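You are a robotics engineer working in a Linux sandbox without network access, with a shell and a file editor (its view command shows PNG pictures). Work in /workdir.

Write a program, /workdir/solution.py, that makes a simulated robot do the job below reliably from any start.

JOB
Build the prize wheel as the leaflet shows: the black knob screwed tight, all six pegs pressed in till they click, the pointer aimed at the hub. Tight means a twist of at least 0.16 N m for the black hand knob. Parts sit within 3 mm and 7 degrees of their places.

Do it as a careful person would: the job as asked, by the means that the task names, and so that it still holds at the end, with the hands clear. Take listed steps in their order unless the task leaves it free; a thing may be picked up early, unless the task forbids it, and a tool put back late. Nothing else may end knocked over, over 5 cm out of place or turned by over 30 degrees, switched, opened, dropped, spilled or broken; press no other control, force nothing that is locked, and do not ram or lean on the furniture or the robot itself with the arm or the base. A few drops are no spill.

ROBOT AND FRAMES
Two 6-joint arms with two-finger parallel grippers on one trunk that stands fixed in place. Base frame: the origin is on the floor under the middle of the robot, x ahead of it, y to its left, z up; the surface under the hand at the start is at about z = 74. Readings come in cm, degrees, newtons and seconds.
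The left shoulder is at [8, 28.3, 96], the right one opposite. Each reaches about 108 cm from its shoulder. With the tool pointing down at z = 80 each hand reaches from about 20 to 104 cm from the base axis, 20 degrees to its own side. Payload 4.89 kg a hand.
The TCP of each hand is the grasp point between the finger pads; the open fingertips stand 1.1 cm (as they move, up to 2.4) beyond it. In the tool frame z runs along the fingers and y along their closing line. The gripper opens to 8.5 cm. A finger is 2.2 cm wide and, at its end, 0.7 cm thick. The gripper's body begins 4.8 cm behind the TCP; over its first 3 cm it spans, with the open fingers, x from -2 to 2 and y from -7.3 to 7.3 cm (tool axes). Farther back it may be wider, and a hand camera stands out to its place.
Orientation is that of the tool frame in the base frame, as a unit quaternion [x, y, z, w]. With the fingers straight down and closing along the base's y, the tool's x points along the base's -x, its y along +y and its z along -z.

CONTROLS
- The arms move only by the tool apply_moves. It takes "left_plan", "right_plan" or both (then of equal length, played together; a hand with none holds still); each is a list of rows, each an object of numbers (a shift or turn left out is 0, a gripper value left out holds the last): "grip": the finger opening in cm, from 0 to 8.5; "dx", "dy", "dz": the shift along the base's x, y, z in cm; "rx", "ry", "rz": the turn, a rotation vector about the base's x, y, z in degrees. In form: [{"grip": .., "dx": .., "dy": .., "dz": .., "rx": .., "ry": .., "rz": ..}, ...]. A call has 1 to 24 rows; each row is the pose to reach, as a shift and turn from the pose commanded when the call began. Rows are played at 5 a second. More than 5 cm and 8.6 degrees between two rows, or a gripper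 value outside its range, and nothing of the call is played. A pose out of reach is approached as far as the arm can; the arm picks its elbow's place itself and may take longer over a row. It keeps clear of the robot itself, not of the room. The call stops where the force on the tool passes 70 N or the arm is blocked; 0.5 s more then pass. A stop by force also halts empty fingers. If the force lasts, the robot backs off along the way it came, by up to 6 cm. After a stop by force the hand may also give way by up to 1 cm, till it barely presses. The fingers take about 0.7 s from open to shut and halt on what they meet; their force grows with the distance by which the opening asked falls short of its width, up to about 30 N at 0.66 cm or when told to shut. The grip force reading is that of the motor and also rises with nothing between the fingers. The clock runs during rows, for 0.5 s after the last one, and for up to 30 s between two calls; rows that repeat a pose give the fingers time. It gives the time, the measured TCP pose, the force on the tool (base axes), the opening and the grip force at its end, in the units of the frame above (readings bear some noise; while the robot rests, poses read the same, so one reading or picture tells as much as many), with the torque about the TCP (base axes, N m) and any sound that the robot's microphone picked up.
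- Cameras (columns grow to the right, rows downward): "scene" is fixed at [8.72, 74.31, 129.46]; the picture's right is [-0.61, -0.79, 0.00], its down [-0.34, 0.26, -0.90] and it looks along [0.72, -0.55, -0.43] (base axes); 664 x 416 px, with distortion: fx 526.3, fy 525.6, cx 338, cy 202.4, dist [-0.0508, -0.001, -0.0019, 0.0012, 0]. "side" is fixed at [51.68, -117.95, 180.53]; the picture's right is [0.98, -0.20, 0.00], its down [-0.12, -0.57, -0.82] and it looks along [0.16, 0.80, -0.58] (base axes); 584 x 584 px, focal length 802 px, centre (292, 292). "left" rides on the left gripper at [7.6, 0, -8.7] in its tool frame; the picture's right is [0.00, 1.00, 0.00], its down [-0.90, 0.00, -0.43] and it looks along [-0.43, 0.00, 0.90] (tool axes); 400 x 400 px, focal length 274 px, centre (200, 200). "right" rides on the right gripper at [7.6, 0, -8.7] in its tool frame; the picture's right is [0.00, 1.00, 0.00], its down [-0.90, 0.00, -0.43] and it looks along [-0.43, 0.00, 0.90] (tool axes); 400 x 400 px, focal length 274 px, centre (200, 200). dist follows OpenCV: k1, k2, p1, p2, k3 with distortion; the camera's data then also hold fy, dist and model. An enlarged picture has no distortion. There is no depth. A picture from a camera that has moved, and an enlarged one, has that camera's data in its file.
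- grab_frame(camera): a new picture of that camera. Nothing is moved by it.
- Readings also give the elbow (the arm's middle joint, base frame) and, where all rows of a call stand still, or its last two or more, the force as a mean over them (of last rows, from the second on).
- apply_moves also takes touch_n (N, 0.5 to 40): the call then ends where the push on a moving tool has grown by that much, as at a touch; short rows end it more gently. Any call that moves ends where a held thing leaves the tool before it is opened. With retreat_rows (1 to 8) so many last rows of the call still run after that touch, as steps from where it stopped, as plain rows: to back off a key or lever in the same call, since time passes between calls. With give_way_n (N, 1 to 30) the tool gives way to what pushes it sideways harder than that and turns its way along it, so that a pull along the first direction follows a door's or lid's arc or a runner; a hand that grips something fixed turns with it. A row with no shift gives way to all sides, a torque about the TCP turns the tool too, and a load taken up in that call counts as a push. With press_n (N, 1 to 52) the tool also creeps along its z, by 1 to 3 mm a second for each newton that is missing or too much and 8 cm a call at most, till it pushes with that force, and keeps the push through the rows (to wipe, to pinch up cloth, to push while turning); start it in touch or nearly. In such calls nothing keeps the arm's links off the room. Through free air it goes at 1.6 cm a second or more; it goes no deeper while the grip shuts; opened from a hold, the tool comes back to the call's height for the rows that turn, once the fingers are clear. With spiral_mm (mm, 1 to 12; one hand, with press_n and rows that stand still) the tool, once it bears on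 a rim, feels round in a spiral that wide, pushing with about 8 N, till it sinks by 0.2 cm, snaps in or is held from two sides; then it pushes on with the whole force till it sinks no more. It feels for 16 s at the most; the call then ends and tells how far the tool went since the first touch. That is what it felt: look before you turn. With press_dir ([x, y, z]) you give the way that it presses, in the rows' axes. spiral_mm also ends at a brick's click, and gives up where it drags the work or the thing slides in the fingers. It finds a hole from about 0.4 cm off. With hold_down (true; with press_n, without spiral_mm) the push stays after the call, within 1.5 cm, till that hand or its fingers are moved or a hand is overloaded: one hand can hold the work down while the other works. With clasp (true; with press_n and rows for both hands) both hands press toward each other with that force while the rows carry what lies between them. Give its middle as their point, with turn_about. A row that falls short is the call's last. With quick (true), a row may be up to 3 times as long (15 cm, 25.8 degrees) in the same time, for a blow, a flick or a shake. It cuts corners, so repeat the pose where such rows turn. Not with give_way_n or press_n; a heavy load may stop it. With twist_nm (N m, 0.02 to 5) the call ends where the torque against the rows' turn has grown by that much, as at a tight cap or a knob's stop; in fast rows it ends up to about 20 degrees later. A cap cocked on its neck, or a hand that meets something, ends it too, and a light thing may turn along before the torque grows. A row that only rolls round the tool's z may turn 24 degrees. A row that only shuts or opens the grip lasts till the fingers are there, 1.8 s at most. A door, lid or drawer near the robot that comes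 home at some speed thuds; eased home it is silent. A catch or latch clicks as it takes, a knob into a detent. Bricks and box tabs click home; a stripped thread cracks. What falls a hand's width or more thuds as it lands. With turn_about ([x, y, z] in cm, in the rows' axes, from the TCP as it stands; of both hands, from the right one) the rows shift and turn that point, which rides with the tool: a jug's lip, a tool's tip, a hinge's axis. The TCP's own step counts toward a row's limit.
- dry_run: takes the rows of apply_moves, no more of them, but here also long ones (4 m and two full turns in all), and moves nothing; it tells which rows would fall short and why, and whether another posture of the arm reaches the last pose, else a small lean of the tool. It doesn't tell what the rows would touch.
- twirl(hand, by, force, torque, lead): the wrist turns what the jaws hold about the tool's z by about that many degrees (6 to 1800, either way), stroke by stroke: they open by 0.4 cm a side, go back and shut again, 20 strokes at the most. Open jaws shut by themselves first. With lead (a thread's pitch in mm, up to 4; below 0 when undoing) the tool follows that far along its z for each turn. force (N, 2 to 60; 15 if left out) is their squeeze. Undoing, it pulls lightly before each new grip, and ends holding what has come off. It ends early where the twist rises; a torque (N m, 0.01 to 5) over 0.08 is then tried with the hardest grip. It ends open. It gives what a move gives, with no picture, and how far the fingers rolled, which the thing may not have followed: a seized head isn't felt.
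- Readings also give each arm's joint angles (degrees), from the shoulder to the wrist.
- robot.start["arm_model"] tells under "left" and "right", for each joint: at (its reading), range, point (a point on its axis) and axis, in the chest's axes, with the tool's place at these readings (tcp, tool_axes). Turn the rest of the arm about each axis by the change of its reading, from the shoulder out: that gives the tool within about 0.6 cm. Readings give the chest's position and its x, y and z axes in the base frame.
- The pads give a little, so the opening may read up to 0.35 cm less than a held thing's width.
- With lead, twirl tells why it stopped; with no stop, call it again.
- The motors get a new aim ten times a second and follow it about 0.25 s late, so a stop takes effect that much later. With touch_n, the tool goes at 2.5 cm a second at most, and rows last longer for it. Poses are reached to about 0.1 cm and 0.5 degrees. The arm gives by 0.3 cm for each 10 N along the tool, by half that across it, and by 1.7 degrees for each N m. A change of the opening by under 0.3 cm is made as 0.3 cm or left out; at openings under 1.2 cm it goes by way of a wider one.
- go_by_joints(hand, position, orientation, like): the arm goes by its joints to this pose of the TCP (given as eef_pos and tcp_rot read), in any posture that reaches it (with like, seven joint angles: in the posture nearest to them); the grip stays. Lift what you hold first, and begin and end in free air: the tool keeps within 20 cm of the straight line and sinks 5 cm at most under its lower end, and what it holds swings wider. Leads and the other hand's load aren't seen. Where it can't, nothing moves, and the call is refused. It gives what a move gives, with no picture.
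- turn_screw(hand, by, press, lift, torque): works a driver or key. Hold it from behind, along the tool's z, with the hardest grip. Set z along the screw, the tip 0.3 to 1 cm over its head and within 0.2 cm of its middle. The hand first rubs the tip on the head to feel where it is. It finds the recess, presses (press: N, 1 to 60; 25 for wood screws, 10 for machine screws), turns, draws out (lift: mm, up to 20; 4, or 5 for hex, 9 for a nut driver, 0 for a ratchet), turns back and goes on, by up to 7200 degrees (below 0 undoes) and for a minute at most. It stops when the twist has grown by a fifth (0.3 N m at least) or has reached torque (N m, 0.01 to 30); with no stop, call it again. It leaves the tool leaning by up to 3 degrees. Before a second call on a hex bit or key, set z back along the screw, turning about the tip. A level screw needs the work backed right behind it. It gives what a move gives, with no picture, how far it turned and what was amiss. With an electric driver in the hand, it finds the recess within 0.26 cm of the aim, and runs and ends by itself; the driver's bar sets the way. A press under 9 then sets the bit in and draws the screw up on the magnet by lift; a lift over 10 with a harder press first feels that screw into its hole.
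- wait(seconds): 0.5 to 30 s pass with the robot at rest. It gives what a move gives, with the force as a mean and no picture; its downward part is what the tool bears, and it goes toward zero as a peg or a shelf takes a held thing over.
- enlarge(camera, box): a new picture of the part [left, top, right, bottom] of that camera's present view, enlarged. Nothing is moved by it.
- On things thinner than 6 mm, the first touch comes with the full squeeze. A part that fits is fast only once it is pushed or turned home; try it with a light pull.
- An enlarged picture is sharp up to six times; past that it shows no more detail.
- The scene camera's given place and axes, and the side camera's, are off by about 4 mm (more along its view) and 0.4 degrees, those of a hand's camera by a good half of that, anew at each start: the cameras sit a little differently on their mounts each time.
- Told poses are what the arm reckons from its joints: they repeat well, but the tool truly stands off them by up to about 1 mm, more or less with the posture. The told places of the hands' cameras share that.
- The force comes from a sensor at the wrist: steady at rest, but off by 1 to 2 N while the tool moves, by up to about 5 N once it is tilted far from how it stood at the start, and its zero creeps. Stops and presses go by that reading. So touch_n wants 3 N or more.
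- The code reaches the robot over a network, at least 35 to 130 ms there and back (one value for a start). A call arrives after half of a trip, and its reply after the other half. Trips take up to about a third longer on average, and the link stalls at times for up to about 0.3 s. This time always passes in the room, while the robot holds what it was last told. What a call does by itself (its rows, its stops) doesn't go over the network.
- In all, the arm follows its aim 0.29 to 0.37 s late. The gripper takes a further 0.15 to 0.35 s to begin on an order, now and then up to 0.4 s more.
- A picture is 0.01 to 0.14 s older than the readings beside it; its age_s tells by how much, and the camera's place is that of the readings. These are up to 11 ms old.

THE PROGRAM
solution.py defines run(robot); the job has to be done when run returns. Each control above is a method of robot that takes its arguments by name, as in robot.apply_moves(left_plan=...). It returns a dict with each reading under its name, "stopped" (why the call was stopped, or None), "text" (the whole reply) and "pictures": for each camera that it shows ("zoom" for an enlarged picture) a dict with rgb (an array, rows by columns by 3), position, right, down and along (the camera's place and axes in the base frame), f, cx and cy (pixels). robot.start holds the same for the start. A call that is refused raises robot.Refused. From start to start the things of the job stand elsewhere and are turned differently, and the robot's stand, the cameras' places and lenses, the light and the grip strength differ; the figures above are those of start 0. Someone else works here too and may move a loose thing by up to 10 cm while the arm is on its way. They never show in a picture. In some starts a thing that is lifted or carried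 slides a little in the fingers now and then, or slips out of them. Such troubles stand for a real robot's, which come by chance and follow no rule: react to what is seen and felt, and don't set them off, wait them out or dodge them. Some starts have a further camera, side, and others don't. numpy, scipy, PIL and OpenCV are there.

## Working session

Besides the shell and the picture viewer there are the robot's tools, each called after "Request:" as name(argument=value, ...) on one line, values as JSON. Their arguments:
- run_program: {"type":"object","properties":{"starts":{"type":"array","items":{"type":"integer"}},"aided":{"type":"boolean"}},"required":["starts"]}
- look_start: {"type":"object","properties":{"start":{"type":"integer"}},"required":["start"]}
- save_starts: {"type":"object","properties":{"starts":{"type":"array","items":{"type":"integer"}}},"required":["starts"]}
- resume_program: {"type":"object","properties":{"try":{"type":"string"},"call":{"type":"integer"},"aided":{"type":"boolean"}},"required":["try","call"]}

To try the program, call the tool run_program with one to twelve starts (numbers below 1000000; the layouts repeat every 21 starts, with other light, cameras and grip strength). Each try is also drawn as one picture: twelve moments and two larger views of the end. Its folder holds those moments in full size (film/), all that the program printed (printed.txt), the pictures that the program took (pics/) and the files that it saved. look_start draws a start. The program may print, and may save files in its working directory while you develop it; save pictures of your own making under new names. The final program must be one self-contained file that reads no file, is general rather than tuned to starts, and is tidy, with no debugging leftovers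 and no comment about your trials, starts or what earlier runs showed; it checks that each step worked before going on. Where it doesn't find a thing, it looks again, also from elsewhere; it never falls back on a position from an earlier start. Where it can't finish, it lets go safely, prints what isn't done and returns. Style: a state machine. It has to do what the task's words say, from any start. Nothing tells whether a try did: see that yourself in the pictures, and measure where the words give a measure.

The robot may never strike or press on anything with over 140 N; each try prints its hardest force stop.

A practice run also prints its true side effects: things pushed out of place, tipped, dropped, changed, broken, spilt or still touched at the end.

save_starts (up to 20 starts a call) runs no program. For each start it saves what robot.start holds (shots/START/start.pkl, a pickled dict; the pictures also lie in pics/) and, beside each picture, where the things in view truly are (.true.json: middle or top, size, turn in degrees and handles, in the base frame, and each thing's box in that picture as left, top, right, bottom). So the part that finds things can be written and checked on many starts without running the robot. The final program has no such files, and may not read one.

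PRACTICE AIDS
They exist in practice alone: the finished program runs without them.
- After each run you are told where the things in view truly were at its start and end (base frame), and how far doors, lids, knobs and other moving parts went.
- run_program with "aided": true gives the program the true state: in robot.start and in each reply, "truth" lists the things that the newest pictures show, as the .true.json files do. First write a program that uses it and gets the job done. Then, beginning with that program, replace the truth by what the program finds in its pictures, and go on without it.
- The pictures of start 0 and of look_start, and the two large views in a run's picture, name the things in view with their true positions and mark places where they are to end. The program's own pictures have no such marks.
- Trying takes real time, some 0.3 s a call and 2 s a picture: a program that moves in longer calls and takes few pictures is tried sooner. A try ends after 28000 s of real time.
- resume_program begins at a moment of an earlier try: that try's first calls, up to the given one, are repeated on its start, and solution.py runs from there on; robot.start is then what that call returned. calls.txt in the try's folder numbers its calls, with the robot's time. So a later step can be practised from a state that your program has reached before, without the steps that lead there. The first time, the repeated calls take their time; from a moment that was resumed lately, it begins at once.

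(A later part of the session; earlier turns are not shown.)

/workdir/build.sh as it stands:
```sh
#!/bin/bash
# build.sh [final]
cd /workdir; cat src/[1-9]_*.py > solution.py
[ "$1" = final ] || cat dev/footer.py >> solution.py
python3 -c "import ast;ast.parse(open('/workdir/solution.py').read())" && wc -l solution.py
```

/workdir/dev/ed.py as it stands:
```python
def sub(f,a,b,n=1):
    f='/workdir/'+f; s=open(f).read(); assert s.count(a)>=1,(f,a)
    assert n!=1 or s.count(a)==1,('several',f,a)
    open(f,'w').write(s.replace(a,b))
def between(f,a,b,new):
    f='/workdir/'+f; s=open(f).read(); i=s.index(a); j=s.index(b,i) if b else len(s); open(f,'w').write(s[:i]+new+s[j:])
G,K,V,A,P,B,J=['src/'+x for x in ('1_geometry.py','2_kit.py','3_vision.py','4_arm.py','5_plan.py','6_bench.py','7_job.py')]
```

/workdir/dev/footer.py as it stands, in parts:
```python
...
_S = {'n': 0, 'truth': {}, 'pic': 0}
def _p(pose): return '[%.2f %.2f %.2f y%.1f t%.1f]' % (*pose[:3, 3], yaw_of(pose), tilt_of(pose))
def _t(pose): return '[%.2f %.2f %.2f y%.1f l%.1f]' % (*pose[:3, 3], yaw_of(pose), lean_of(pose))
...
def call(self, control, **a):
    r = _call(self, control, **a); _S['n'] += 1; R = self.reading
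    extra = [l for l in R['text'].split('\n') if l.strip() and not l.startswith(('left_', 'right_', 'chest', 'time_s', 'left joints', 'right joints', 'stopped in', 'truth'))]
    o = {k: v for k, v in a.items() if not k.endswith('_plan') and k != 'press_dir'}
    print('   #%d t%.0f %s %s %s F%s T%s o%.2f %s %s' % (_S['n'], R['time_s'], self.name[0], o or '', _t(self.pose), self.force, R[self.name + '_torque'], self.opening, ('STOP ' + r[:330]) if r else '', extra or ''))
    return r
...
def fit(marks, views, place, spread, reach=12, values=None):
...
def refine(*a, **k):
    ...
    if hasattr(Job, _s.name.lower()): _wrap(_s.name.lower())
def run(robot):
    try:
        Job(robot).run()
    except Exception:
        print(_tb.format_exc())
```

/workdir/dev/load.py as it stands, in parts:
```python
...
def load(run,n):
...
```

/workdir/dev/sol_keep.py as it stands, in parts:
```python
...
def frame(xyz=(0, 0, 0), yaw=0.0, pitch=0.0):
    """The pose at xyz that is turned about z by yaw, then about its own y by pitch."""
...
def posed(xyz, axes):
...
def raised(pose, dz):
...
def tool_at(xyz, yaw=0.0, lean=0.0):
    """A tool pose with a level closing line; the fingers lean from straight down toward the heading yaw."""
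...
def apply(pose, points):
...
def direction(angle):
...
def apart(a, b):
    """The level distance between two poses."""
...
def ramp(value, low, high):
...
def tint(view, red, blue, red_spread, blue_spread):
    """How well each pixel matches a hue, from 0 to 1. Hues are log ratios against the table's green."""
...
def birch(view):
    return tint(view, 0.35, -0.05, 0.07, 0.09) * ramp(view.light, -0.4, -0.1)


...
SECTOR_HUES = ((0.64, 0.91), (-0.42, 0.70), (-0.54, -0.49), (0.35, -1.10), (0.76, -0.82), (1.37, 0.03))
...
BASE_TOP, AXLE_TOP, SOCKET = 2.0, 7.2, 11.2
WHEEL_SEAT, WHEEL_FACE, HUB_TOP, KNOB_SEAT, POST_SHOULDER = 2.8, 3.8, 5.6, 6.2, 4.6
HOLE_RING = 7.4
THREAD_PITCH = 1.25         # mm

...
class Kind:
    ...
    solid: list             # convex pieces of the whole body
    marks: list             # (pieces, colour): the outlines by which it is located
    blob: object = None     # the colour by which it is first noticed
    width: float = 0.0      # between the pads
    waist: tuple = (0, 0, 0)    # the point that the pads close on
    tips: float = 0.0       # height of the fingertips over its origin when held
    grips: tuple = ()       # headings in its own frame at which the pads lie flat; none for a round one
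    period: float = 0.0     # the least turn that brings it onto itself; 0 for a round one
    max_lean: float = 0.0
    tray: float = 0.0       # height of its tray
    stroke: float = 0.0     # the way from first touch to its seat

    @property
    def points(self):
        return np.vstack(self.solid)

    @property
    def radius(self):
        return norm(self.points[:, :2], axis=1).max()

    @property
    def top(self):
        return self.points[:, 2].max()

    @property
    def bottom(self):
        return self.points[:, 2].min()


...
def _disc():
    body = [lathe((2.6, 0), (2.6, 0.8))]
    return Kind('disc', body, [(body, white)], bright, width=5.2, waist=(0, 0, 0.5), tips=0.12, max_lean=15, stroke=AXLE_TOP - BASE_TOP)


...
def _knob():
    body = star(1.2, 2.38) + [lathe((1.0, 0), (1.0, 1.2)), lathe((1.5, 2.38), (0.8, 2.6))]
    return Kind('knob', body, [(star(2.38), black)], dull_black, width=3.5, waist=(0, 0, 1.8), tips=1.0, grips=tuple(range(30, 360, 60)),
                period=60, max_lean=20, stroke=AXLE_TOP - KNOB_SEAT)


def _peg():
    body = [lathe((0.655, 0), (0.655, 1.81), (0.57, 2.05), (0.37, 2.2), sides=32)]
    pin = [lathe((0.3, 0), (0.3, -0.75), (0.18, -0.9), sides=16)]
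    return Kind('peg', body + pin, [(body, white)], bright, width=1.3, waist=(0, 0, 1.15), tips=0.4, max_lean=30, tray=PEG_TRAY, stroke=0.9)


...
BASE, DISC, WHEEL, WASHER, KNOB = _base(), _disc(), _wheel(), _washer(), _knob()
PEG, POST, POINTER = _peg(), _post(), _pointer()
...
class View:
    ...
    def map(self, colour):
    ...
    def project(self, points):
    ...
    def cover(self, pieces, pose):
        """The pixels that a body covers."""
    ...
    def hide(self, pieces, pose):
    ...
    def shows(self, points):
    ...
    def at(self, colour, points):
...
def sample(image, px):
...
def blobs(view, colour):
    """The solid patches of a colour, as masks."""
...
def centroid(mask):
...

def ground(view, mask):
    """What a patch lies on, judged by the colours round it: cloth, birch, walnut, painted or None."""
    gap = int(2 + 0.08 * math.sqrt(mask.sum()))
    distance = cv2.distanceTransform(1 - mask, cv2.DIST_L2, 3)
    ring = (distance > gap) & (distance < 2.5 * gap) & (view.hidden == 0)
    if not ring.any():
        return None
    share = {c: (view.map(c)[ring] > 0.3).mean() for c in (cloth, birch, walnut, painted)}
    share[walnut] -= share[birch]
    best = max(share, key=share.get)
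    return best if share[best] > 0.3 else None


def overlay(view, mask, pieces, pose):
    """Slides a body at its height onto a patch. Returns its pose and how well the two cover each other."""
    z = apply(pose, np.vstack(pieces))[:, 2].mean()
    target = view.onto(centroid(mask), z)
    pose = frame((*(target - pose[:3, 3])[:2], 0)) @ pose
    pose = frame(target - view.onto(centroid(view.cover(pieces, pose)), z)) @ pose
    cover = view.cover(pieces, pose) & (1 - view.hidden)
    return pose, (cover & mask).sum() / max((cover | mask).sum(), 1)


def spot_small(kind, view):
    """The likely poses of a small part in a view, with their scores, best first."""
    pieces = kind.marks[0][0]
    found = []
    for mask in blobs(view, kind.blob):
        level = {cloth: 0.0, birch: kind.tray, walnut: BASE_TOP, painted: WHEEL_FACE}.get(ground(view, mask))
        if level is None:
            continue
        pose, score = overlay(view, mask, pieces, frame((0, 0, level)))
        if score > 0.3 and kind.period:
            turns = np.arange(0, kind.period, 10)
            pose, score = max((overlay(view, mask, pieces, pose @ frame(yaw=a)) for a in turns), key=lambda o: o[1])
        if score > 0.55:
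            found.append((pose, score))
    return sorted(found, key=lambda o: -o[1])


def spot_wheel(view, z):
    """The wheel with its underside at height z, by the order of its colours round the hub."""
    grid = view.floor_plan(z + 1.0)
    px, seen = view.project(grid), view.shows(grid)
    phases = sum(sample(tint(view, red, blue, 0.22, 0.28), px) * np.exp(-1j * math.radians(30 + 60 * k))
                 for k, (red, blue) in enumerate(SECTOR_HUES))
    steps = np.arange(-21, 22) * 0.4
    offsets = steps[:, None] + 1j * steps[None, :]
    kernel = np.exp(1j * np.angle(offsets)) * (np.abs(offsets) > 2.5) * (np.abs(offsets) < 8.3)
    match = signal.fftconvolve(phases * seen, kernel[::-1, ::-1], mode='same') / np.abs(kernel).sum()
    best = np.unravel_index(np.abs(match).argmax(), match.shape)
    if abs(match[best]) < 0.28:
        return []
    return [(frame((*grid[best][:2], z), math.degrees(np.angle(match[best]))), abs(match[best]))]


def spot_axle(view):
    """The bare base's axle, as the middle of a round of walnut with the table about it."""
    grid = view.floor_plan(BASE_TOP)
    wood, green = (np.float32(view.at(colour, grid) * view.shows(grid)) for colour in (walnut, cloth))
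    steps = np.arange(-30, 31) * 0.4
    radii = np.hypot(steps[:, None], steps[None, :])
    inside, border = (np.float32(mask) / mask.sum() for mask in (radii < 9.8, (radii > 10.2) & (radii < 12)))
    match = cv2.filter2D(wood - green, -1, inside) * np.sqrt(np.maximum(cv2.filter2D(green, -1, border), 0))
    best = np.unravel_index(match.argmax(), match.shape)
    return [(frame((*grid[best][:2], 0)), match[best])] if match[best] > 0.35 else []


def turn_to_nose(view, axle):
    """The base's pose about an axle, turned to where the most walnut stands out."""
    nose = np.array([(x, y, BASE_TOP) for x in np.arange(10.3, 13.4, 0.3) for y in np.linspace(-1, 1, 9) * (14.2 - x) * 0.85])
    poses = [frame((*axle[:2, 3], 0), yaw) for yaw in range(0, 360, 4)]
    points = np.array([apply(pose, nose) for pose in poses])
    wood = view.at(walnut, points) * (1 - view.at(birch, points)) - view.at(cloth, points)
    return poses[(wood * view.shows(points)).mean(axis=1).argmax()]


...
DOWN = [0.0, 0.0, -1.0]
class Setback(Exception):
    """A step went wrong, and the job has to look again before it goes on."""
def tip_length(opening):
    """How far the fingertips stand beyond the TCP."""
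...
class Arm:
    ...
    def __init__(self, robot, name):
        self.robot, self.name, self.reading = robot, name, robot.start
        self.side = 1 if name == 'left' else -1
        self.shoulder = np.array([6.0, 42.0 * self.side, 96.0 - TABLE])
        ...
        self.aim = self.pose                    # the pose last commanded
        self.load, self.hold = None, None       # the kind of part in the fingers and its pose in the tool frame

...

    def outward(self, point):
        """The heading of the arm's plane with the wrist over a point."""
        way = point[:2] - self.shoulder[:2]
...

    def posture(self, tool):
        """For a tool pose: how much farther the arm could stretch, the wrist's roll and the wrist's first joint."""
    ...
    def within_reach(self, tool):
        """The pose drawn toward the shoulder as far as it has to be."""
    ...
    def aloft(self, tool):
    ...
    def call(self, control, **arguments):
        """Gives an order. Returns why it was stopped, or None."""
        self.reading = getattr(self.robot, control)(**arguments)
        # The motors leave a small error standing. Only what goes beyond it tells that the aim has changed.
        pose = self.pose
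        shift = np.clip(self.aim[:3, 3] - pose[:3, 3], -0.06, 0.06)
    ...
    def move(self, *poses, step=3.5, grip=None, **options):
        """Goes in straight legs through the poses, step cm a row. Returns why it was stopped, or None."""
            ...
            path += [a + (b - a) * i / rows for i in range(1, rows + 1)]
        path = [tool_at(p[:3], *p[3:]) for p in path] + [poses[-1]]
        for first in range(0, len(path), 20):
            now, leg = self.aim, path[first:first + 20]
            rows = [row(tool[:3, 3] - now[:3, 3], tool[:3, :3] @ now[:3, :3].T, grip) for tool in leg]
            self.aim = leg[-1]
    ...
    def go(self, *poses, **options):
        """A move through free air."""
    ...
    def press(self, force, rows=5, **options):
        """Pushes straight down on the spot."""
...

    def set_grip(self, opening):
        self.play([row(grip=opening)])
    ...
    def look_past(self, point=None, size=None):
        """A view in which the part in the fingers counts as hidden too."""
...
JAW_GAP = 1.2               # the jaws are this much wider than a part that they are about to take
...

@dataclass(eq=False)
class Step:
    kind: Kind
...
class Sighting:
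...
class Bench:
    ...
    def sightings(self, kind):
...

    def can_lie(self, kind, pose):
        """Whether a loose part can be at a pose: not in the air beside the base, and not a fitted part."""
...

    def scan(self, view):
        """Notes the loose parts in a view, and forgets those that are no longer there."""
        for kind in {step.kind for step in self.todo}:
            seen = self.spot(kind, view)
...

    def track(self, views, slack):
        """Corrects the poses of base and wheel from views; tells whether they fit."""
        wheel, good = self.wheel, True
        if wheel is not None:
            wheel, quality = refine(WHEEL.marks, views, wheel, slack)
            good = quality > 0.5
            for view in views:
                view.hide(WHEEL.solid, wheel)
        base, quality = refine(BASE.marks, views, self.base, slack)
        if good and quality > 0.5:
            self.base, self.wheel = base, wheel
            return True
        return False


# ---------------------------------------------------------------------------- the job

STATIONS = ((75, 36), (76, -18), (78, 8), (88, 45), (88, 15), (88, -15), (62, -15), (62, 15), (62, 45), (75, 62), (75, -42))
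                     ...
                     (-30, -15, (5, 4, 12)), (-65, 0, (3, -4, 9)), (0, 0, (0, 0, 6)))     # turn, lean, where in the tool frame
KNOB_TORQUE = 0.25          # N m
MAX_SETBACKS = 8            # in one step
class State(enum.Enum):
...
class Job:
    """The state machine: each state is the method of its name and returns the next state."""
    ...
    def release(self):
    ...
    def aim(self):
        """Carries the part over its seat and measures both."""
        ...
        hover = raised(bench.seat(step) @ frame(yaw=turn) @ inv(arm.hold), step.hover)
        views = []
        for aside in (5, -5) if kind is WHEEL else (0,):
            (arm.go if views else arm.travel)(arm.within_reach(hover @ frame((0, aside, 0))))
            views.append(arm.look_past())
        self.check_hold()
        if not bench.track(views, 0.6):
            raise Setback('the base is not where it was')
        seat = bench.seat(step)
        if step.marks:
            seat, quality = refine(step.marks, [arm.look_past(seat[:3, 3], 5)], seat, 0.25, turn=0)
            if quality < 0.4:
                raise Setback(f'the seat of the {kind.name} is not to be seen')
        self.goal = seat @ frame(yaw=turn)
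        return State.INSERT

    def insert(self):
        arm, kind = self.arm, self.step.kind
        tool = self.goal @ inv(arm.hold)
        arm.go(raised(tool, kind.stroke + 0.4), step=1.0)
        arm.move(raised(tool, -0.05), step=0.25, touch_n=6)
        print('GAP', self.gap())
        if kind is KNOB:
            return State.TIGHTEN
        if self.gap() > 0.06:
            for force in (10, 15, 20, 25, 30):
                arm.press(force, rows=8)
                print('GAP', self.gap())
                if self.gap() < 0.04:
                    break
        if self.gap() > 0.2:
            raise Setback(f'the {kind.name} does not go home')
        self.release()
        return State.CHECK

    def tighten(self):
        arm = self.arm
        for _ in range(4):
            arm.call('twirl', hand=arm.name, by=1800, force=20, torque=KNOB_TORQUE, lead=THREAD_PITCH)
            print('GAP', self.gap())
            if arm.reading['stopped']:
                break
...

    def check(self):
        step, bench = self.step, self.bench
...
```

View /workdir/dev/a.png

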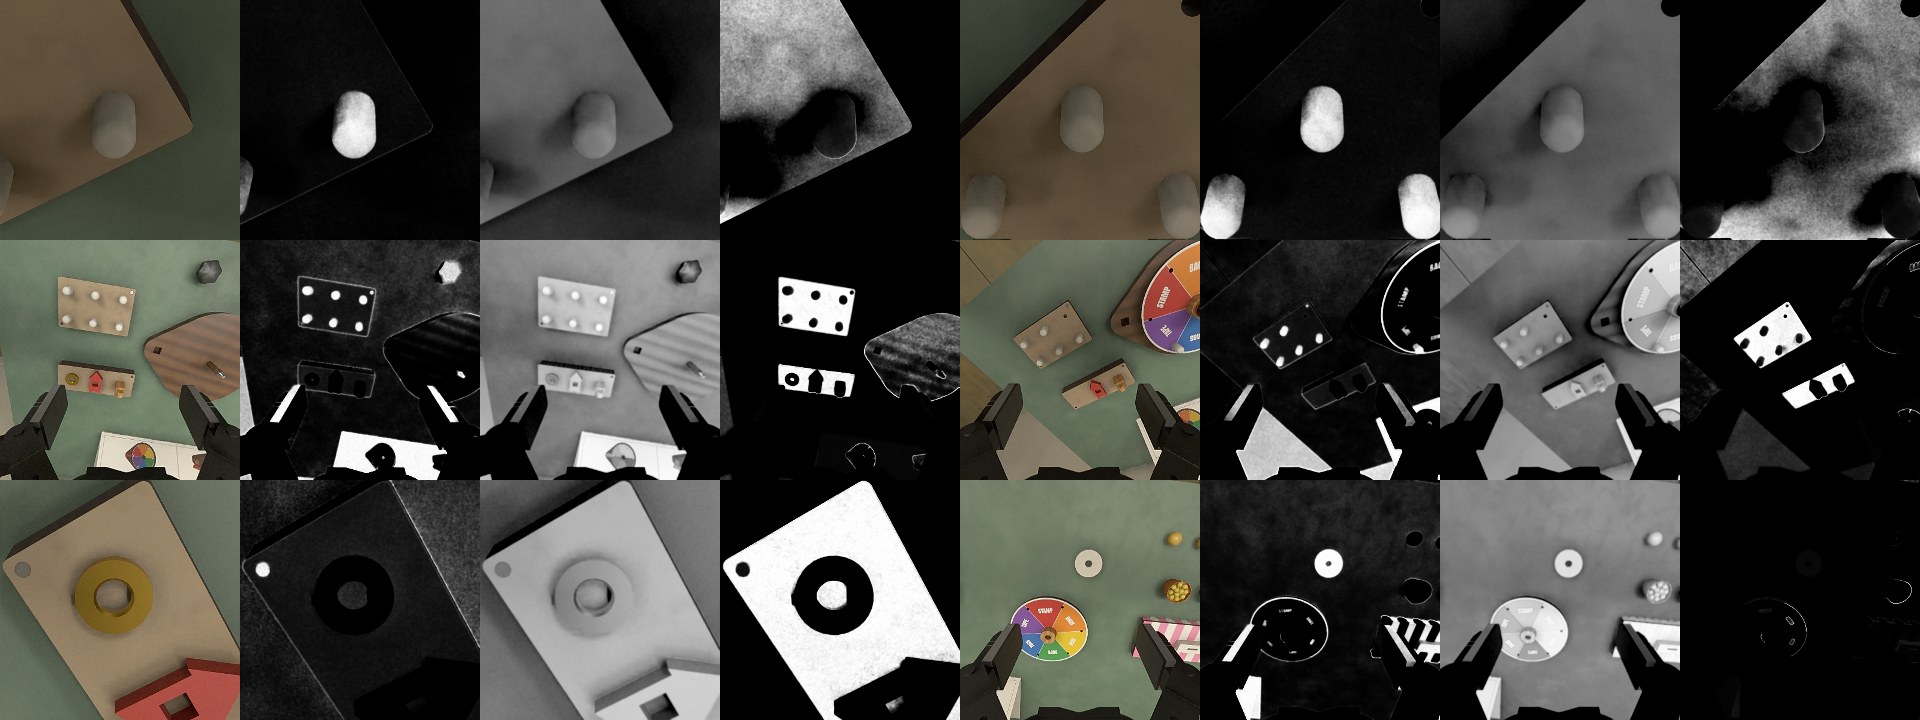

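```bash
cd /workdir; cat > dev/e1.py <<'EOF'
exec(open('/workdir/dev/ed.py').read())
sub(K,"[(body, white)], bright, width=5.2","[(body, white)], white, width=5.2")
sub(K,"[(body, white)], bright, width=1.3","[(body, white)], white, width=1.3")
sub(K,"tint(view, 0.35, -0.05, 0.07, 0.09) * ramp(view.light, -0.4, -0.1)","tint(view, 0.35, -0.05, 0.07, 0.09)")
sub(K,"period=60, max_lean=20,","period=60,")
between(V,"def ground(","def overlay(",'''def share_round(view, mask, colour):
    """How much of what lies round a patch has a colour."""
    gap = int(2 + 0.08 * math.sqrt(mask.sum()))
    distance = cv2.distanceTransform(1 - mask, cv2.DIST_L2, 3)
    ring = (distance > gap) & (distance < 2.5 * gap) & (view.hidden == 0)
    return (view.map(colour)[ring] > 0.3).sum() / max(ring.sum(), 1)


''')
between(V,"def spot_small(","def spot_wheel(",'''def match_patch(kind, view, mask, level):
    """The pose in which a small part at a level best explains a patch, and how well it does."""
    pieces = kind.marks[0][0]
    pose, score = overlay(view, mask, pieces, frame((0, 0, level)))
    if score > 0.3 and kind.period:
        turns = np.arange(0, kind.period, 10)
        pose, score = max((overlay(view, mask, pieces, pose @ frame(yaw=a)) for a in turns), key=lambda o: o[1])
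    return pose, score * view.shows(apply(pose, np.vstack(pieces))).mean()


def sector_maps(view):
    return [tint(view, red, blue, 0.22, 0.28) for red, blue in SECTOR_HUES]


''')
sub(V,'''    phases = sum(sample(tint(view, red, blue, 0.22, 0.28), px) * np.exp(-1j * math.radians(30 + 60 * k))
                 for k, (red, blue) in enumerate(SECTOR_HUES))
''','''    phases = sum(sample(hue, px) * np.exp(-1j * math.radians(30 + 60 * k)) for k, hue in enumerate(sector_maps(view)))
''')
sub(V,"def spot_axle(",'''def turn_to_sectors(view, wheel):
    """The wheel's pose turned to where its sectors have their colours; as it was if too little of it shows."""
    angles = np.arange(0, 360, 0.5)
    rings = wheel[:3, 3] + np.array([[r * direction(a) + (0, 0, 1) for r in np.arange(3.5, 8.4, 0.5)] for a in angles])
    seen = view.shows(rings)
    if seen.mean() < 0.3:
        return wheel
    shares = [(sample(hue, view.project(rings)) * seen).sum(axis=1) for hue in sector_maps(view)]
    match = sum(np.roll(share, -120 * k - i) for k, share in enumerate(shares) for i in range(120))
    return frame(wheel[:3, 3], angles[ndimage.gaussian_filter1d(match, 3, mode='wrap').argmax()] - 0.25)


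def spot_axle(''')
sub(V,"    wood = view.at(walnut, points) * (1 - view.at(birch, points)) - view.at(cloth, points)","    wood = view.at(walnut, points) * (1 - view.at(birch, points)) - view.at(cloth, points)")

between(B,"    def can_lie(","    def scan(",'''    def level(self, kind, view, mask):
        """The height of what a patch lies on: the table, the wheel, the base or else the part's tray."""
        if share_round(view, mask, cloth) > 0.5:
            return 0.0
        for carrier, pose, top in ((WHEEL, self.wheel, WHEEL_FACE), (BASE, self.base, BASE_TOP)):
            if pose is not None and sample(view.cover(carrier.solid, pose), centroid(mask)) > 0.5:
                return top
        return kind.tray

    def can_be(self, part):
        """Whether a sighting is within reach and is not a fitted part or a wheel's hub."""
        twins = [self.seat(step) for step in self.built if step.kind is part.kind]
        hubs = [wheel.pose for wheel in self.sightings(WHEEL)] + [self.wheel] * (self.wheel is not None)
        return (part.pose[0, 3] < FAR_EDGE and all(apart(part.pose, twin) > 1.5 for twin in twins)
                and (part.kind is not POST or all(apart(part.pose, hub) > 4 for hub in hubs)))

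    def spot(self, kind, view):
        """The loose parts of a kind in a view, best first."""
        if kind is WHEEL:
            found = spot_wheel(view, 0.0)
        else:
            found = [match_patch(kind, view, mask, self.level(kind, view, mask)) for mask in blobs(view, kind.blob)]
        parts = [Sighting(kind, pose, score) for pose, score in found if kind is WHEEL or score > 0.55]
        return sorted(filter(self.can_be, parts), key=lambda part: -part.score)

''')
sub(B,"for kind in {step.kind for step in self.todo}:","for kind in dict.fromkeys(step.kind for step in self.todo):")
between(B,"    def track(",None,'''    def track(self, views, slack):
        """Corrects the poses of base and wheel from views; tells whether they fit."""
        wheel = self.wheel
        if wheel is not None:
            wheel, quality = refine(WHEEL.marks[:1], views, wheel, slack, turn=0)
            if quality < 0.5:
                return False
            wheel = turn_to_sectors(views[0], wheel)
            for view in views:
                view.hide(WHEEL.solid, wheel)
        base, quality = refine(BASE.marks, views, self.base, slack)
        if quality > 0.5:
            self.base, self.wheel = base, wheel
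        return quality > 0.5


''')
sub(B,"@dataclass(eq=False)\nclass Step:","FAR_EDGE = 104.0            # no hand reaches beyond this\n\n\n@dataclass(eq=False)\nclass Step:")

sub(A,'''    def outward(self, point):''','''    @property
    def twist(self):
        """The torque against a clockwise turn."""
        return self.reading[f'{self.name}_torque'][2]

    @property
    def roll(self):
        return self.posture(self.aim)[1]

    def outward(self, point):''')
sub(A,'''        path = [tool_at(p[:3], *p[3:]) for p in path] + [poses[-1]]
        for first in range(0, len(path), 20):
            now, leg = self.aim, path[first:first + 20]
''','''        return self.follow([tool_at(p[:3], *p[3:]) for p in path] + [poses[-1]], grip, **options)

    def follow(self, path, grip=None, **options):
        """Plays one row for each pose. Returns why it was stopped, or None."""
        for first in range(0, len(path), 20):
            now, leg = self.aim, path[first:first + 20]
''')
sub(A,'''    def set_grip(self''','''    def screw(self, axis, angle, step, lead=0.0, **options):
        """Turns clockwise about the upright through a point, step degrees a row, and sinks by lead cm a turn."""
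        angles = np.linspace(0, angle, math.ceil(abs(angle) / step) + 1)[1:]
        path = [frame(axis - (0, 0, lead * a / 360), -a) @ frame(-axis) @ self.aim for a in angles]
        return self.follow(path + path[-1:] * 2, **options)

    def set_grip(self''')
sub(A,"        self.reading = getattr(self.robot, control)(**arguments)\n","        self.reading = getattr(self.robot, control)(**arguments)\n        self.snapped |= 'snap' in str(self.reading.get('heard'))\n")
sub(A,"        self.load, self.hold = None, None ","        self.snapped = False                    # whether a snap was heard since this was last cleared\n        self.load, self.hold = None, None ")
sub(K,"THREAD_PITCH = 1.25         # mm","THREAD_PITCH = 0.125")

between(J,"        views = []\n        for aside","    def check(self):",'''        views = []
        for aside in (5, -5) if kind is WHEEL else (0,):
            (arm.go if views else arm.travel)(arm.within_reach(hover @ frame((0, aside, 0))))
            views.append(arm.look_past(bench.seat(step)[:3, 3], 5) if step.marks else arm.look_past())
        self.check_hold()
        if step.marks:
            seat, quality = refine(step.marks, views, bench.seat(step), 0.3, turn=0)
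            found = quality > 0.5
        else:
            found, seat = bench.track(views, 0.6), bench.seat(step)
        if not found:
            raise Setback(f'the seat of the {kind.name} is not where it was')
        self.goal = seat @ frame(yaw=turn)
        return State.INSERT

    def insert(self):
        """Lowers the part by touch; where it bears on a rim, the hand feels for the hole."""
        arm, kind = self.arm, self.step.kind
        tool = self.goal @ inv(arm.hold)
        arm.snapped = False
        arm.go(raised(tool, kind.stroke + 0.5), step=1.0, touch_n=8)
        arm.move(raised(tool, -0.05), step=0.25, touch_n=5)
        if kind is KNOB:
            return State.TIGHTEN
        if self.gap() > 0.06:
            arm.press(6)
        if self.gap() > kind.stroke - 0.25:
            arm.press(10, spiral_mm=4)
        if kind is PEG and self.gap() < kind.stroke - 0.25:
            return State.CLICK
        if self.gap() > 0.15:
            arm.press(12, rows=10)
        if self.gap() > 0.2:
            raise Setback(f'the {kind.name} does not go home')
        self.release()
        return State.CHECK

    def tighten(self):
        """Turns the knob in strokes along its thread till the wrist feels it tight."""
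        arm, axis = self.arm, self.goal[:3, 3]
        zero, near = arm.twist, False
        arm.press(3)
        arm.screw(axis, arm.roll + MAX_ROLL, 8, press_n=3, press_dir=DOWN)
        level = arm.pose
        arm.go(raised(level, 0.3), step=0.1)
        if arm.pose[2, 3] - level[2, 3] > 0.2:
            raise Setback('the knob has not caught the thread')
        arm.go(level)
        for _ in range(60):
            if arm.roll < 15 - MAX_ROLL:
                arm.set_grip(KNOB.width + JAW_GAP)
                zero = arm.twist
                arm.screw(axis, -60 * ((MAX_ROLL + 5 - arm.roll) // 60), 8)
                arm.set_grip(0)
            if near:
                arm.screw(axis, 4, 1, THREAD_PITCH)
            else:
                arm.screw(axis, arm.roll + MAX_ROLL, 6, THREAD_PITCH, twist_nm=0.12)
            near = arm.twist - zero > 0.09
            if arm.twist - zero > KNOB_TORQUE:
                self.release()
                return State.CHECK
        raise Setback('the knob does not get tight')

    def click(self):
        """Presses a peg till it snaps in: first in the fingers, then from above with the shut fingertips."""
        arm = self.arm
        for force in (12, 17, 22):
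            if not arm.snapped and self.gap() > -0.2:
                arm.press(force, rows=8)
        self.release()
        if not arm.snapped:
            arm.set_grip(0)
            top = apply(self.goal, (0, 0, PEG.top))
            arm.move(raised(posed(top, arm.aim[:3, :3]) @ frame((0, 0, -tip_length(0))), -0.1), step=0.25, touch_n=5)
            for force in (15, 25, 35):
                if not arm.snapped:
                    arm.press(force, rows=8)
            arm.go(arm.aloft(arm.aim), step=1.0)
        if not arm.snapped:
            raise Setback('the peg has not clicked')
        return State.CHECK

''')
sub(J,"KNOB_TORQUE = 0.25          # N m","KNOB_TORQUE = 0.27          # N m, well over what counts as tight\nMAX_ROLL = 150")

sub('dev/footer.py',"def run(robot):",'''_hold = Job.check_hold
def check_hold(self):
    arm = self.arm; kind = arm.load
    r = _hold(self)
    tr = arm.robot.last.get('truth') if hasattr(arm.robot, 'last') else None
    if tr:
        tr = tr['things'] if isinstance(tr, dict) else tr
        mid = apply(arm.pose @ arm.hold, (-.36 if kind is POINTER else 0, 0, (kind.top + kind.bottom) / 2)) + (0, 0, 74)
        t = min((t for t in tr if 'centre' in t), key=lambda t: norm(np.array(t['centre']) - mid) + 50 * (kind.name not in t['name']))
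        d = arm.pose[:3, :3].T @ (np.array(t['centre']) - mid)
        print('      HOLD v%d %s true offset' % (_S['n'], kind.name), d, t['name'], t.get('size'), t.get('yaw'), 'SLID' if norm(d) > .2 else '')
    return r
Job.check_hold = check_hold
class _Robot:
    def __init__(self, robot): self.r, self.start, self.Refused, self.last = robot, robot.start, robot.Refused, robot.start
    def __getattr__(self, name):
        def f(**k):
            self.last = getattr(self.r, name)(**k); return self.last
        return f
def run(robot):
    robot = _Robot(robot)''')
sub('dev/footer.py',"print('   #%d t%.0f %s %s %s F%s T%s o%.2f %s %s' % (_S['n'], R['time_s'], self.name[0], o or '', _t(self.pose), self.force, R[self.name + '_torque'], self.opening, ('STOP ' + r[:330]) if r else '', extra or ''))",
"print('   #%d t%.0f %s %s %s F%s T%s o%.2f %s %s' % (_S['n'], R['time_s'], self.name[0], o or '', _t(self.pose), self.force, R[self.name + '_torque'], self.opening, ('STOP ' + r[:330].replace('the force on the tool changed by as much as was asked; the commanded pose now lies on the row\\'s line, as far along as the tool got', 'touch')) if r else '', extra or ''))")
sub('dev/footer.py',"_hold = Job.check_hold",'''_gap = Job.gap
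def gap(self):
    g = _gap(self)
    if _S.get('gap') != _S['n']: print('      gap %.2f' % g)
    _S['gap'] = _S['n']; return g
Job.gap = gap
_hold = Job.check_hold''')
EOF
python3 dev/e1.py && ./build.sh; python3 - <<'EOF'
import pickle,json
s=pickle.load(open('/workdir/shots/0/start.pkl','rb')); print(s.keys())
print(json.load(open('/workdir/shots/0/pics/000_right.true.json'))['things'][:3])
EOF
```

```text
1417 solution.py
dict_keys(['stopped', 'text', 'time_s', 'left_eef_pos', 'left_tcp_rot', 'left_wrist_force', 'left_torque', 'left_opening', 'left_finger_force', 'left_joint angles', 'left_elbow', 'right_eef_pos', 'right_tcp_rot', 'right_wrist_force', 'right_torque', 'right_opening', 'right_finger_force', 'right_joint angles', 'right_elbow', 'chest position', 'chest axes', 'pictures', 'arm_model'])
[{'name': 'walnut wheel base', 'centre': [86.4, 18.4, 77.6], 'size': [23.8, 20.0, 7.2], 'yaw': -108.0, 'tilt': 0, 'foot_top_z': [74.0, 81.2], 'box': [355, 209, 400, 299]}, {'name': 'white bearing disc', 'centre': [66.5, 35.2, 74.4], 'size': [5.2, 5.2, 0.8], 'yaw': 145.0, 'tilt': 0, 'foot_top_z': [74.0, 74.8]}, {'name': 'rainbow wheel', 'centre': [85.4, 54.4, 75.4], 'size': [17.6, 17.6, 2.8], 'yaw': 4.0, 'tilt': 0, 'foot_top_z': [74.0, 76.8]}]
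```

Request:
run_program(starts=[0,1], aided=true)

```text
start 0: the program ran to its end; ended at 189 s after 128 calls; force stops 0; side effects: none; picture: runs/012_start0/film.png
truly, at the start (base frame, cm): walnut wheel base middle [86.4, 18.4, 77.6], turned -108.0 degrees; white bearing disc middle [66.5, 35.2, 74.4], turned 145.0 degrees; rainbow wheel middle [85.4, 54.4, 75.4], turned 4.0 degrees; thick brass washer middle [88.5, -11.5, 76.3], turned -90.0 degrees; square pointer post middle [88.5, -1.3, 77.3], turned -90.0 degrees; red pointer middle [88.1, -6.5, 76.6], turned 0.0 degrees; white wheel peg middle [71.2, -3.4, 76.2], turned -90.0 degrees; white wheel peg middle [75.8, -3.4, 76.2], turned -90.0 degrees; white wheel peg middle [71.2, -8.0, 76.2], turned -90.0 degrees; white wheel peg middle [75.8, -8.0, 76.2], turned -90.0 degrees; white wheel peg middle [71.2, -12.6, 76.2], turned -90.0 degrees; white wheel peg middle [75.8, -12.6, 76.2], turned -90.0 degrees; black hand knob middle [68.5, 12.1, 75.3], turned -141.0 degrees; gold ball finial middle [68.5, 67.0, 75.1], turned -90.0 degrees
truly, at the end (base frame, cm): walnut wheel base middle [86.4, 18.4, 77.6], turned -108.0 degrees; white bearing disc middle [87.0, 20.1, 76.4], turned 126.0 degrees; rainbow wheel middle [87.0, 20.2, 78.2], turned -107.0 degrees; thick brass washer middle [87.0, 20.1, 79.8], turned -124.0 degrees; square pointer post middle [88.5, -1.3, 77.3], turned -90.0 degrees; red pointer middle [88.1, -6.5, 76.6], turned 0.0 degrees; white wheel peg middle [71.2, -3.4, 76.2], turned -90.0 degrees; white wheel peg middle [75.8, -3.4, 76.2], turned -90.0 degrees; white wheel peg middle [71.2, -8.0, 76.2], turned -90.0 degrees; white wheel peg middle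 [75.8, -8.0, 76.2], turned -90.0 degrees; white wheel peg middle [71.2, -12.6, 76.2], turned -90.0 degrees; white wheel peg middle [75.8, -12.6, 76.2], turned -90.0 degrees; black hand knob middle [68.5, 12.1, 75.3], turned -141.0 degrees; leaflet middle [114.2, 12.0, 87.3], turned -83.0 degrees
 0.1 -0.4  0.2] T[0.06, 0.01, 0.01] o3.93  
   #116 t173 l  [68.77 5.41 2.38 y-14.8 l0.0] F[-0.2 -0.4  0.3] T[0.04, -0.02, 0.01] o2.79  
      fit v117 brass q0.84 [-0.12  0.24 -0.46 -0.  ]
      HOLD v117 washer true offset [-0.04 -0.08 -0.05] thick brass washer [2.8, 2.8, 0.5] -135.0 
   #118 t174 l  [68.81 5.41 3.17 y-14.8 l0.0] F[-0.1 -0.5 -0.4] T[0.06, -0.04, -0.01] o2.79  
== aim washer  cpu 7
   #119 t178 l  [87.07 20.19 12.01 y-3.7 l0.0] F[-0.4 -0.3  0.4] T[0.04, -0.06, 0.02] o2.79  
      fit v121 brass q0.83 [-0.13  0.29 -0.   -0.  ]
      HOLD v121 washer true offset [-0.02  0.02  0.08] thick brass washer [2.8, 2.8, 0.5] -124.0 
      fit v120 painted q1.00 [ 0.04 -0.03  0.   -0.   -0.    0.  ]
        -> [86.97 20.17 2.80 y-107.2 t0.0]
      fit v120 walnut q1.00 [-0.03 -0.03 -0.    0.   -0.    0.2 ]
        -> [87.01 20.17 -0.00 y-108.6 t0.0]
== insert washer  cpu 7
   #122 t180 l {'touch_n': 8} [87.02 20.16 10.10 y-3.6 l-0.1] F[ 0.2 -0.6 -0.1] T[0.08, 0.01, 0.03] o2.79  
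   #123 t183 l {'touch_n': 5} [86.99 20.19 8.28 y-3.6 l0.2] F[-0.6  0.1 -0.1] T[0.01, -0.04, 0.0] o2.79 STOP stopped in row 10 (left hand): touch 
      gap 0.30
   #124 t184 l {'press_n': 6} [86.98 20.17 7.97 y-3.6 l0.2] F[-1.5  0.3  5.7] T[0.02, 0.03, 0.01] o2.79  
      gap -0.01
   #125 t186 l  [86.98 20.17 7.97 y-3.6 l0.2] F[-0.1  0.   0.1] T[0.0, -0.03, 0.0] o3.36  
   #126 t187 l  [86.96 20.16 8.48 y-3.6 l0.2] F[-0.1  0.1 -0.5] T[-0.03, -0.01, -0.01] o3.36  
== check washer  cpu 7
   #127 t189 l  [86.97 20.16 20.89 y-5.7 l-0.1] F[-0.3 -0.1  0. ] T[0.01, -0.05, -0.02] o3.36  
      fit v128 painted q1.00 [-0.04  0.05  0.   -0.   -0.    0.  ]
        -> [86.93 20.23 2.80 y-107.2 t0.0]
      fit v128 walnut q1.00 [ 0.03  0.05 -0.    0.   -0.   -0.18]
        -> [87.04 20.22 -0.00 y-108.8 t0.0]
== choose washer  cpu 8
== find knob  cpu 8
Traceback (most recent call last):
  File "solution.py", line 1415, in run
    Job(robot).run()
    ~~~~~~~~~~~~~~^^
  File "solution.py", line 1007, in run
    state = getattr(self, state.name.lower())()
  File "solution.py", line 1380, in g
    r = f(self)
  File "solution.py", line 1144, in find
    plans = {part: make_plan(self.arms, kind, part.pose, seat, obstacles) for part in bench.sightings(kind)}
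                   ~~~~~~~~~^^^^^^^^^^^^^^^^^^^^^^^^^^^^^^^^^^^^^^^^^^^^^
  File "solution.py", line 835, in make_plan
    leans = range(-kind.max_lean, kind.max_lean + 1, 5)
TypeError: 'float' object cannot be interpreted as an integer

start 1: the program ran to its end; ended at 209 s after 142 calls; force stops 0; side effects: none; picture: runs/012_start1/film.png
truly, at the start (base frame, cm): walnut wheel base middle [82.0, 11.5, 77.6], turned -93.0 degrees; white bearing disc middle [68.7, 34.3, 74.4], turned 69.0 degrees; rainbow wheel middle [90.7, 37.7, 75.4], turned -95.0 degrees; thick brass washer middle [88.5, -16.5, 76.3], turned -90.0 degrees; square pointer post middle [88.5, -6.3, 77.3], turned -90.0 degrees; red pointer middle [88.9, -12.0, 76.6], turned 3.0 degrees; white wheel peg middle [71.2, -8.4, 76.2], turned -90.0 degrees; white wheel peg middle [75.8, -8.4, 76.2], turned -90.0 degrees; white wheel peg middle [71.2, -13.0, 76.2], turned -90.0 degrees; white wheel peg middle [75.8, -13.0, 76.2], turned -90.0 degrees; white wheel peg middle [71.2, -17.6, 76.2], turned -90.0 degrees; white wheel peg middle [75.8, -17.6, 76.2], turned -90.0 degrees; black hand knob middle [60.9, 3.1, 75.3], turned -146.0 degrees
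truly, at the end (base frame, cm): walnut wheel base middle [82.0, 11.5, 77.6], turned -93.0 degrees; rainbow wheel middle [82.2, 13.4, 78.2], turned -93.0 degrees; thick brass washer middle [82.2, 13.4, 79.8], turned -138.0 degrees; square pointer post middle [88.5, -6.3, 77.3], turned -90.0 degrees; red pointer middle [88.9, -12.0, 76.6], turned 3.0 degrees; white wheel peg middle [71.2, -8.4, 76.2], turned -90.0 degrees; white wheel peg middle [75.8, -8.4, 76.2], turned -90.0 degrees; white wheel peg middle [71.2, -13.0, 76.2], turned -90.0 degrees; white wheel peg middle [75.8, -13.0, 76.2], turned -90.0 degrees; white wheel peg middle [71.2, -17.6, 76.2], turned -90.0 degrees; white wheel peg middle [75.8, -17.6, 76.2], turned -90.0 degrees; black hand knob middle [60.9, 3.1, 75.3], turned -146.0 degrees; leaflet middle [115.6, 14.3, 87.3], turned -93.0 degrees; candy chalkboard middle [68.5, 76.3, 78.4], turned -90.0 degrees
.0] F[-0.4 -0.3  1.8] T[0.01, -0.15, 0.0] o2.69  
      fit v130 brass q0.98 [-0.07  0.14 -0.1   0.  ]
      HOLD v130 washer true offset [ 0.08 -0.04 -0.12] thick brass washer [2.8, 2.8, 0.5] -90.0 
   #131 t190 r  [88.47 -16.63 5.32 y75.0 l10.0] F[-0.4  0.2 -0.5] T[0.0, -0.04, -0.01] o2.69  
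== aim washer  cpu 8
   #132 t195 r  [81.90 13.28 12.19 y26.8 l9.9] F[-0.2 -0.5  0.4] T[0.09, 0.0, 0.03] o2.69  
      fit v134 brass q0.95 [-0.08  0.4   3.74 -0.  ]
      HOLD v134 washer true offset [ 0.11 -0.16  0.17] thick brass washer [2.8, 2.8, 0.5] -138.0 SLID
      fit v133 painted q1.00 [ 0.07  0.14  0.    0.   -0.    0.  ]
        -> [82.07 13.56 2.80 y-92.7 t0.0]
      fit v133 walnut q0.99 [ 0.04  0.13 -0.    0.    0.    0.07]
        -> [82.13 13.52 -0.00 y-93.4 t0.0]
== insert washer  cpu 8
   #135 t197 r {'touch_n': 8} [81.96 13.45 10.27 y26.8 l9.9] F[-1.   0.   0.7] T[0.0, -0.12, -0.01] o2.69  
   #136 t200 r {'touch_n': 5} [81.94 13.42 8.34 y26.8 l10.0] F[-1.7 -0.3  4.7] T[-0.07, -0.04, 0.0] o2.69  
      gap 0.19
   #137 t201 r {'press_n': 6} [81.94 13.42 8.32 y26.8 l10.0] F[-1.5 -0.4  6. ] T[-0.06, -0.04, 0.0] o2.69  
      gap 0.17
   #138 t204 r {'press_n': 12} [81.94 13.42 8.32 y26.8 l10.1] F[-2.6 -1.1 12.5] T[-0.09, 0.03, -0.01] o2.69  
      gap 0.17
   #139 t206 r  [81.94 13.42 8.32 y26.8 l9.9] F[-0.7  0.4  1.1] T[-0.05, -0.06, -0.01] o3.36  
   #140 t207 r  [81.93 13.43 8.41 y26.8 l9.9] F[-0.3  0.5  0.5] T[-0.05, -0.02, -0.01] o3.36  
== check washer  cpu 8
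   #141 t209 r  [78.89 11.83 20.67 y28.0 l9.8] F[-0.4  0.1  0. ] T[0.01, -0.04, 0.01] o3.36  
      fit v142 painted q0.76 [-0.05 -0.06  0.    0.   -0.   -0.  ]
        -> [82.02 13.49 2.80 y-92.3 t0.0]
      fit v142 walnut q1.00 [-0.05 -0.09 -0.    0.   -0.   -0.07]
        -> [82.08 13.43 -0.00 y-93.5 t0.0]
== choose washer  cpu 8
== find knob  cpu 8
Traceback (most recent call last):
  File "solution.py", line 1415, in run
    Job(robot).run()
    ~~~~~~~~~~~~~~^^
  File "solution.py", line 1007, in run
    state = getattr(self, state.name.lower())()
  File "solution.py", line 1380, in g
    r = f(self)
  File "solution.py", line 1144, in find
    plans = {part: make_plan(self.arms, kind, part.pose, seat, obstacles) for part in bench.sightings(kind)}
                   ~~~~~~~~~^^^^^^^^^^^^^^^^^^^^^^^^^^^^^^^^^^^^^^^^^^^^^
  File "solution.py", line 835, in make_plan
    leans = range(-kind.max_lean, kind.max_lean + 1, 5)
TypeError: 'float' object cannot be interpreted as an integer
```

```bash
cd /workdir; cat > dev/e2.py <<'EOF'
exec(open('/workdir/dev/ed.py').read())
sub(K,"    max_lean: float = 0.0","    max_lean: int = 0")
sub('dev/footer.py',"def _p(pose):",'''import builtins as _bi
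_log = open('log.txt', 'w')
def print(*a, **k):
    _bi.print(*a, file=_log, flush=True)
    if a and isinstance(a[0], str) and a[0][:1].isalpha(): _bi.print('#%d' % _S['n'], *a)
def _p(pose):''')
sub('dev/footer.py',"t['name'], t.get('size'), t.get('yaw'),","'yaw', t.get('yaw'), 'tilt', t.get('tilt'),")
EOF
python3 dev/e2.py && ./build.sh; grep -n -A22 "== find washer" runs/012_start1/printed.txt | cut -c1-200 | head -40; python3 dev/sheet.py 'runs/012_start1/f01[23]*brass*' 0 8 4 400
```

```text
1422 solution.py
148:== find washer  cpu 7
149-   #111 t164 l  [68.68 68.11 12.70 y29.9 l-0.1] F[-0.4 -0.3  0. ] T[0.03, -0.07, 0.0] o3.92  
150-      fit v112 brass q0.25 [ 0.29 -0.03 -0.   -0.   -0.    0.  ]
151-        -> [69.05 67.58 -0.00 y0.0 t0.0]
152-find: the washer is not where it was
153-== recover washer  cpu 7
154-   #113 t165 l  [68.70 68.12 12.70 y29.9 l-0.1] F[-0.5 -0.4 -0.3] T[0.04, -0.07, 0.0] o3.92  
155-   #114 t168 l  [68.70 68.10 22.96 y33.9 l-0.2] F[-1.1 -0.3 -0.6] T[0.04, -0.17, 0.04] o8.50  
156-   #116 t172 l  [82.03 13.37 20.93 y-11.0 l-0.1] F[-0.9 -0.1 -0.5] T[0.0, -0.11, 0.02] o8.50  
157-      fit v117 painted q1.00 [ 0.02 -0.01  0.   -0.   -0.   -0.  ]
158-        -> [82.00 13.42 2.80 y-92.8 t0.0]
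159-      fit v117 walnut q1.00 [ 0.02 -0.01 -0.    0.    0.    0.03]
160-        -> [82.10 13.39 -0.00 y-93.5 t0.0]
161-== choose washer  cpu 7
162:== find washer  cpu 7
163-   #118 t174 l  [75.07 35.99 22.99 y6.1 l-0.4] F[-0.3 -0.8 -0.2] T[0.13, -0.07, 0.02] o8.50  
164-   #120 t177 l  [44.04 46.03 25.98 y26.3 l-0.1] F[-0.2 -0.3 -0.3] T[0.05, -0.03, 0.02] o8.50  
165-   #121 t180 r  [76.00 -17.99 22.96 y8.7 l0.1] F[-1.2 -0.8  0. ] T[0.12, -0.16, 0.01] o8.50  
166-   #123 t183 r  [88.28 -17.44 14.64 y75.0 l4.9] F[-1.3 -0.5  0.9] T[0.08, -0.17, -0.01] o3.99  
167-      fit v124 brass q0.58 [ 0.02  0.02 -0.   -0.    0.   -0.  ]
168-        -> [88.55 -16.35 2.05 y-0.0 t0.0]
169-== pick washer  cpu 8
170-   #125 t185 r  [88.49 -16.53 6.96 y75.1 l10.0] F[-0.6  0.1  0.6] T[0.0, -0.06, 0.0] o3.99  
171-      fit v126 brass q0.93 [-0.  0. -0. -0.  0. -0.]
172-        -> [88.54 -16.38 2.05 y-0.0 t0.0]
173-   #127 t186 r  [88.50 -16.64 5.51 y75.0 l10.0] F[-0.8  0.4  1. ] T[-0.06, -0.09, -0.02] o3.99  
174-   #128 t188 r {'touch_n': 8} [88.51 -16.63 4.56 y75.0 l10.0] F[-0.6  0.   0.9] T[0.01, -0.07, 0.0] o3.99  
175-   #129 t189 r  [88.52 -16.61 4.60 y75.1 l10.0] F[-0.4 -0.3  1.8] T[0.01, -0.15, 0.0] o2.69  
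176-      fit v130 brass q0.98 [-0.07  0.14 -0.1   0.  ]
177-      HOLD v130 washer true offset [ 0.08 -0.04 -0.12] thick brass washer [2.8, 2.8, 0.5] -90.0 
178-   #131 t190 r  [88.47 -16.63 5.32 y75.0 l10.0] F[-0.4  0.2 -0.5] T[0.0, -0.04, -0.01] o2.69  
179-== aim washer  cpu 8
180-   #132 t195 r  [81.90 13.28 12.19 y26.8 l9.9] F[-0.2 -0.5  0.4] T[0.09, 0.0, 0.03] o2.69  
181-      fit v134 brass q0.95 [-0.08  0.4   3.74 -0.  ]
182-      HOLD v134 washer true offset [ 0.11 -0.16  0.17] thick brass washer [2.8, 2.8, 0.5] -138.0 SLID
183-      fit v133 painted q1.00 [ 0.07  0.14  0.    0.   -0.    0.  ]
184-        -> [82.07 13.56 2.80 y-92.7 t0.0]
4
```

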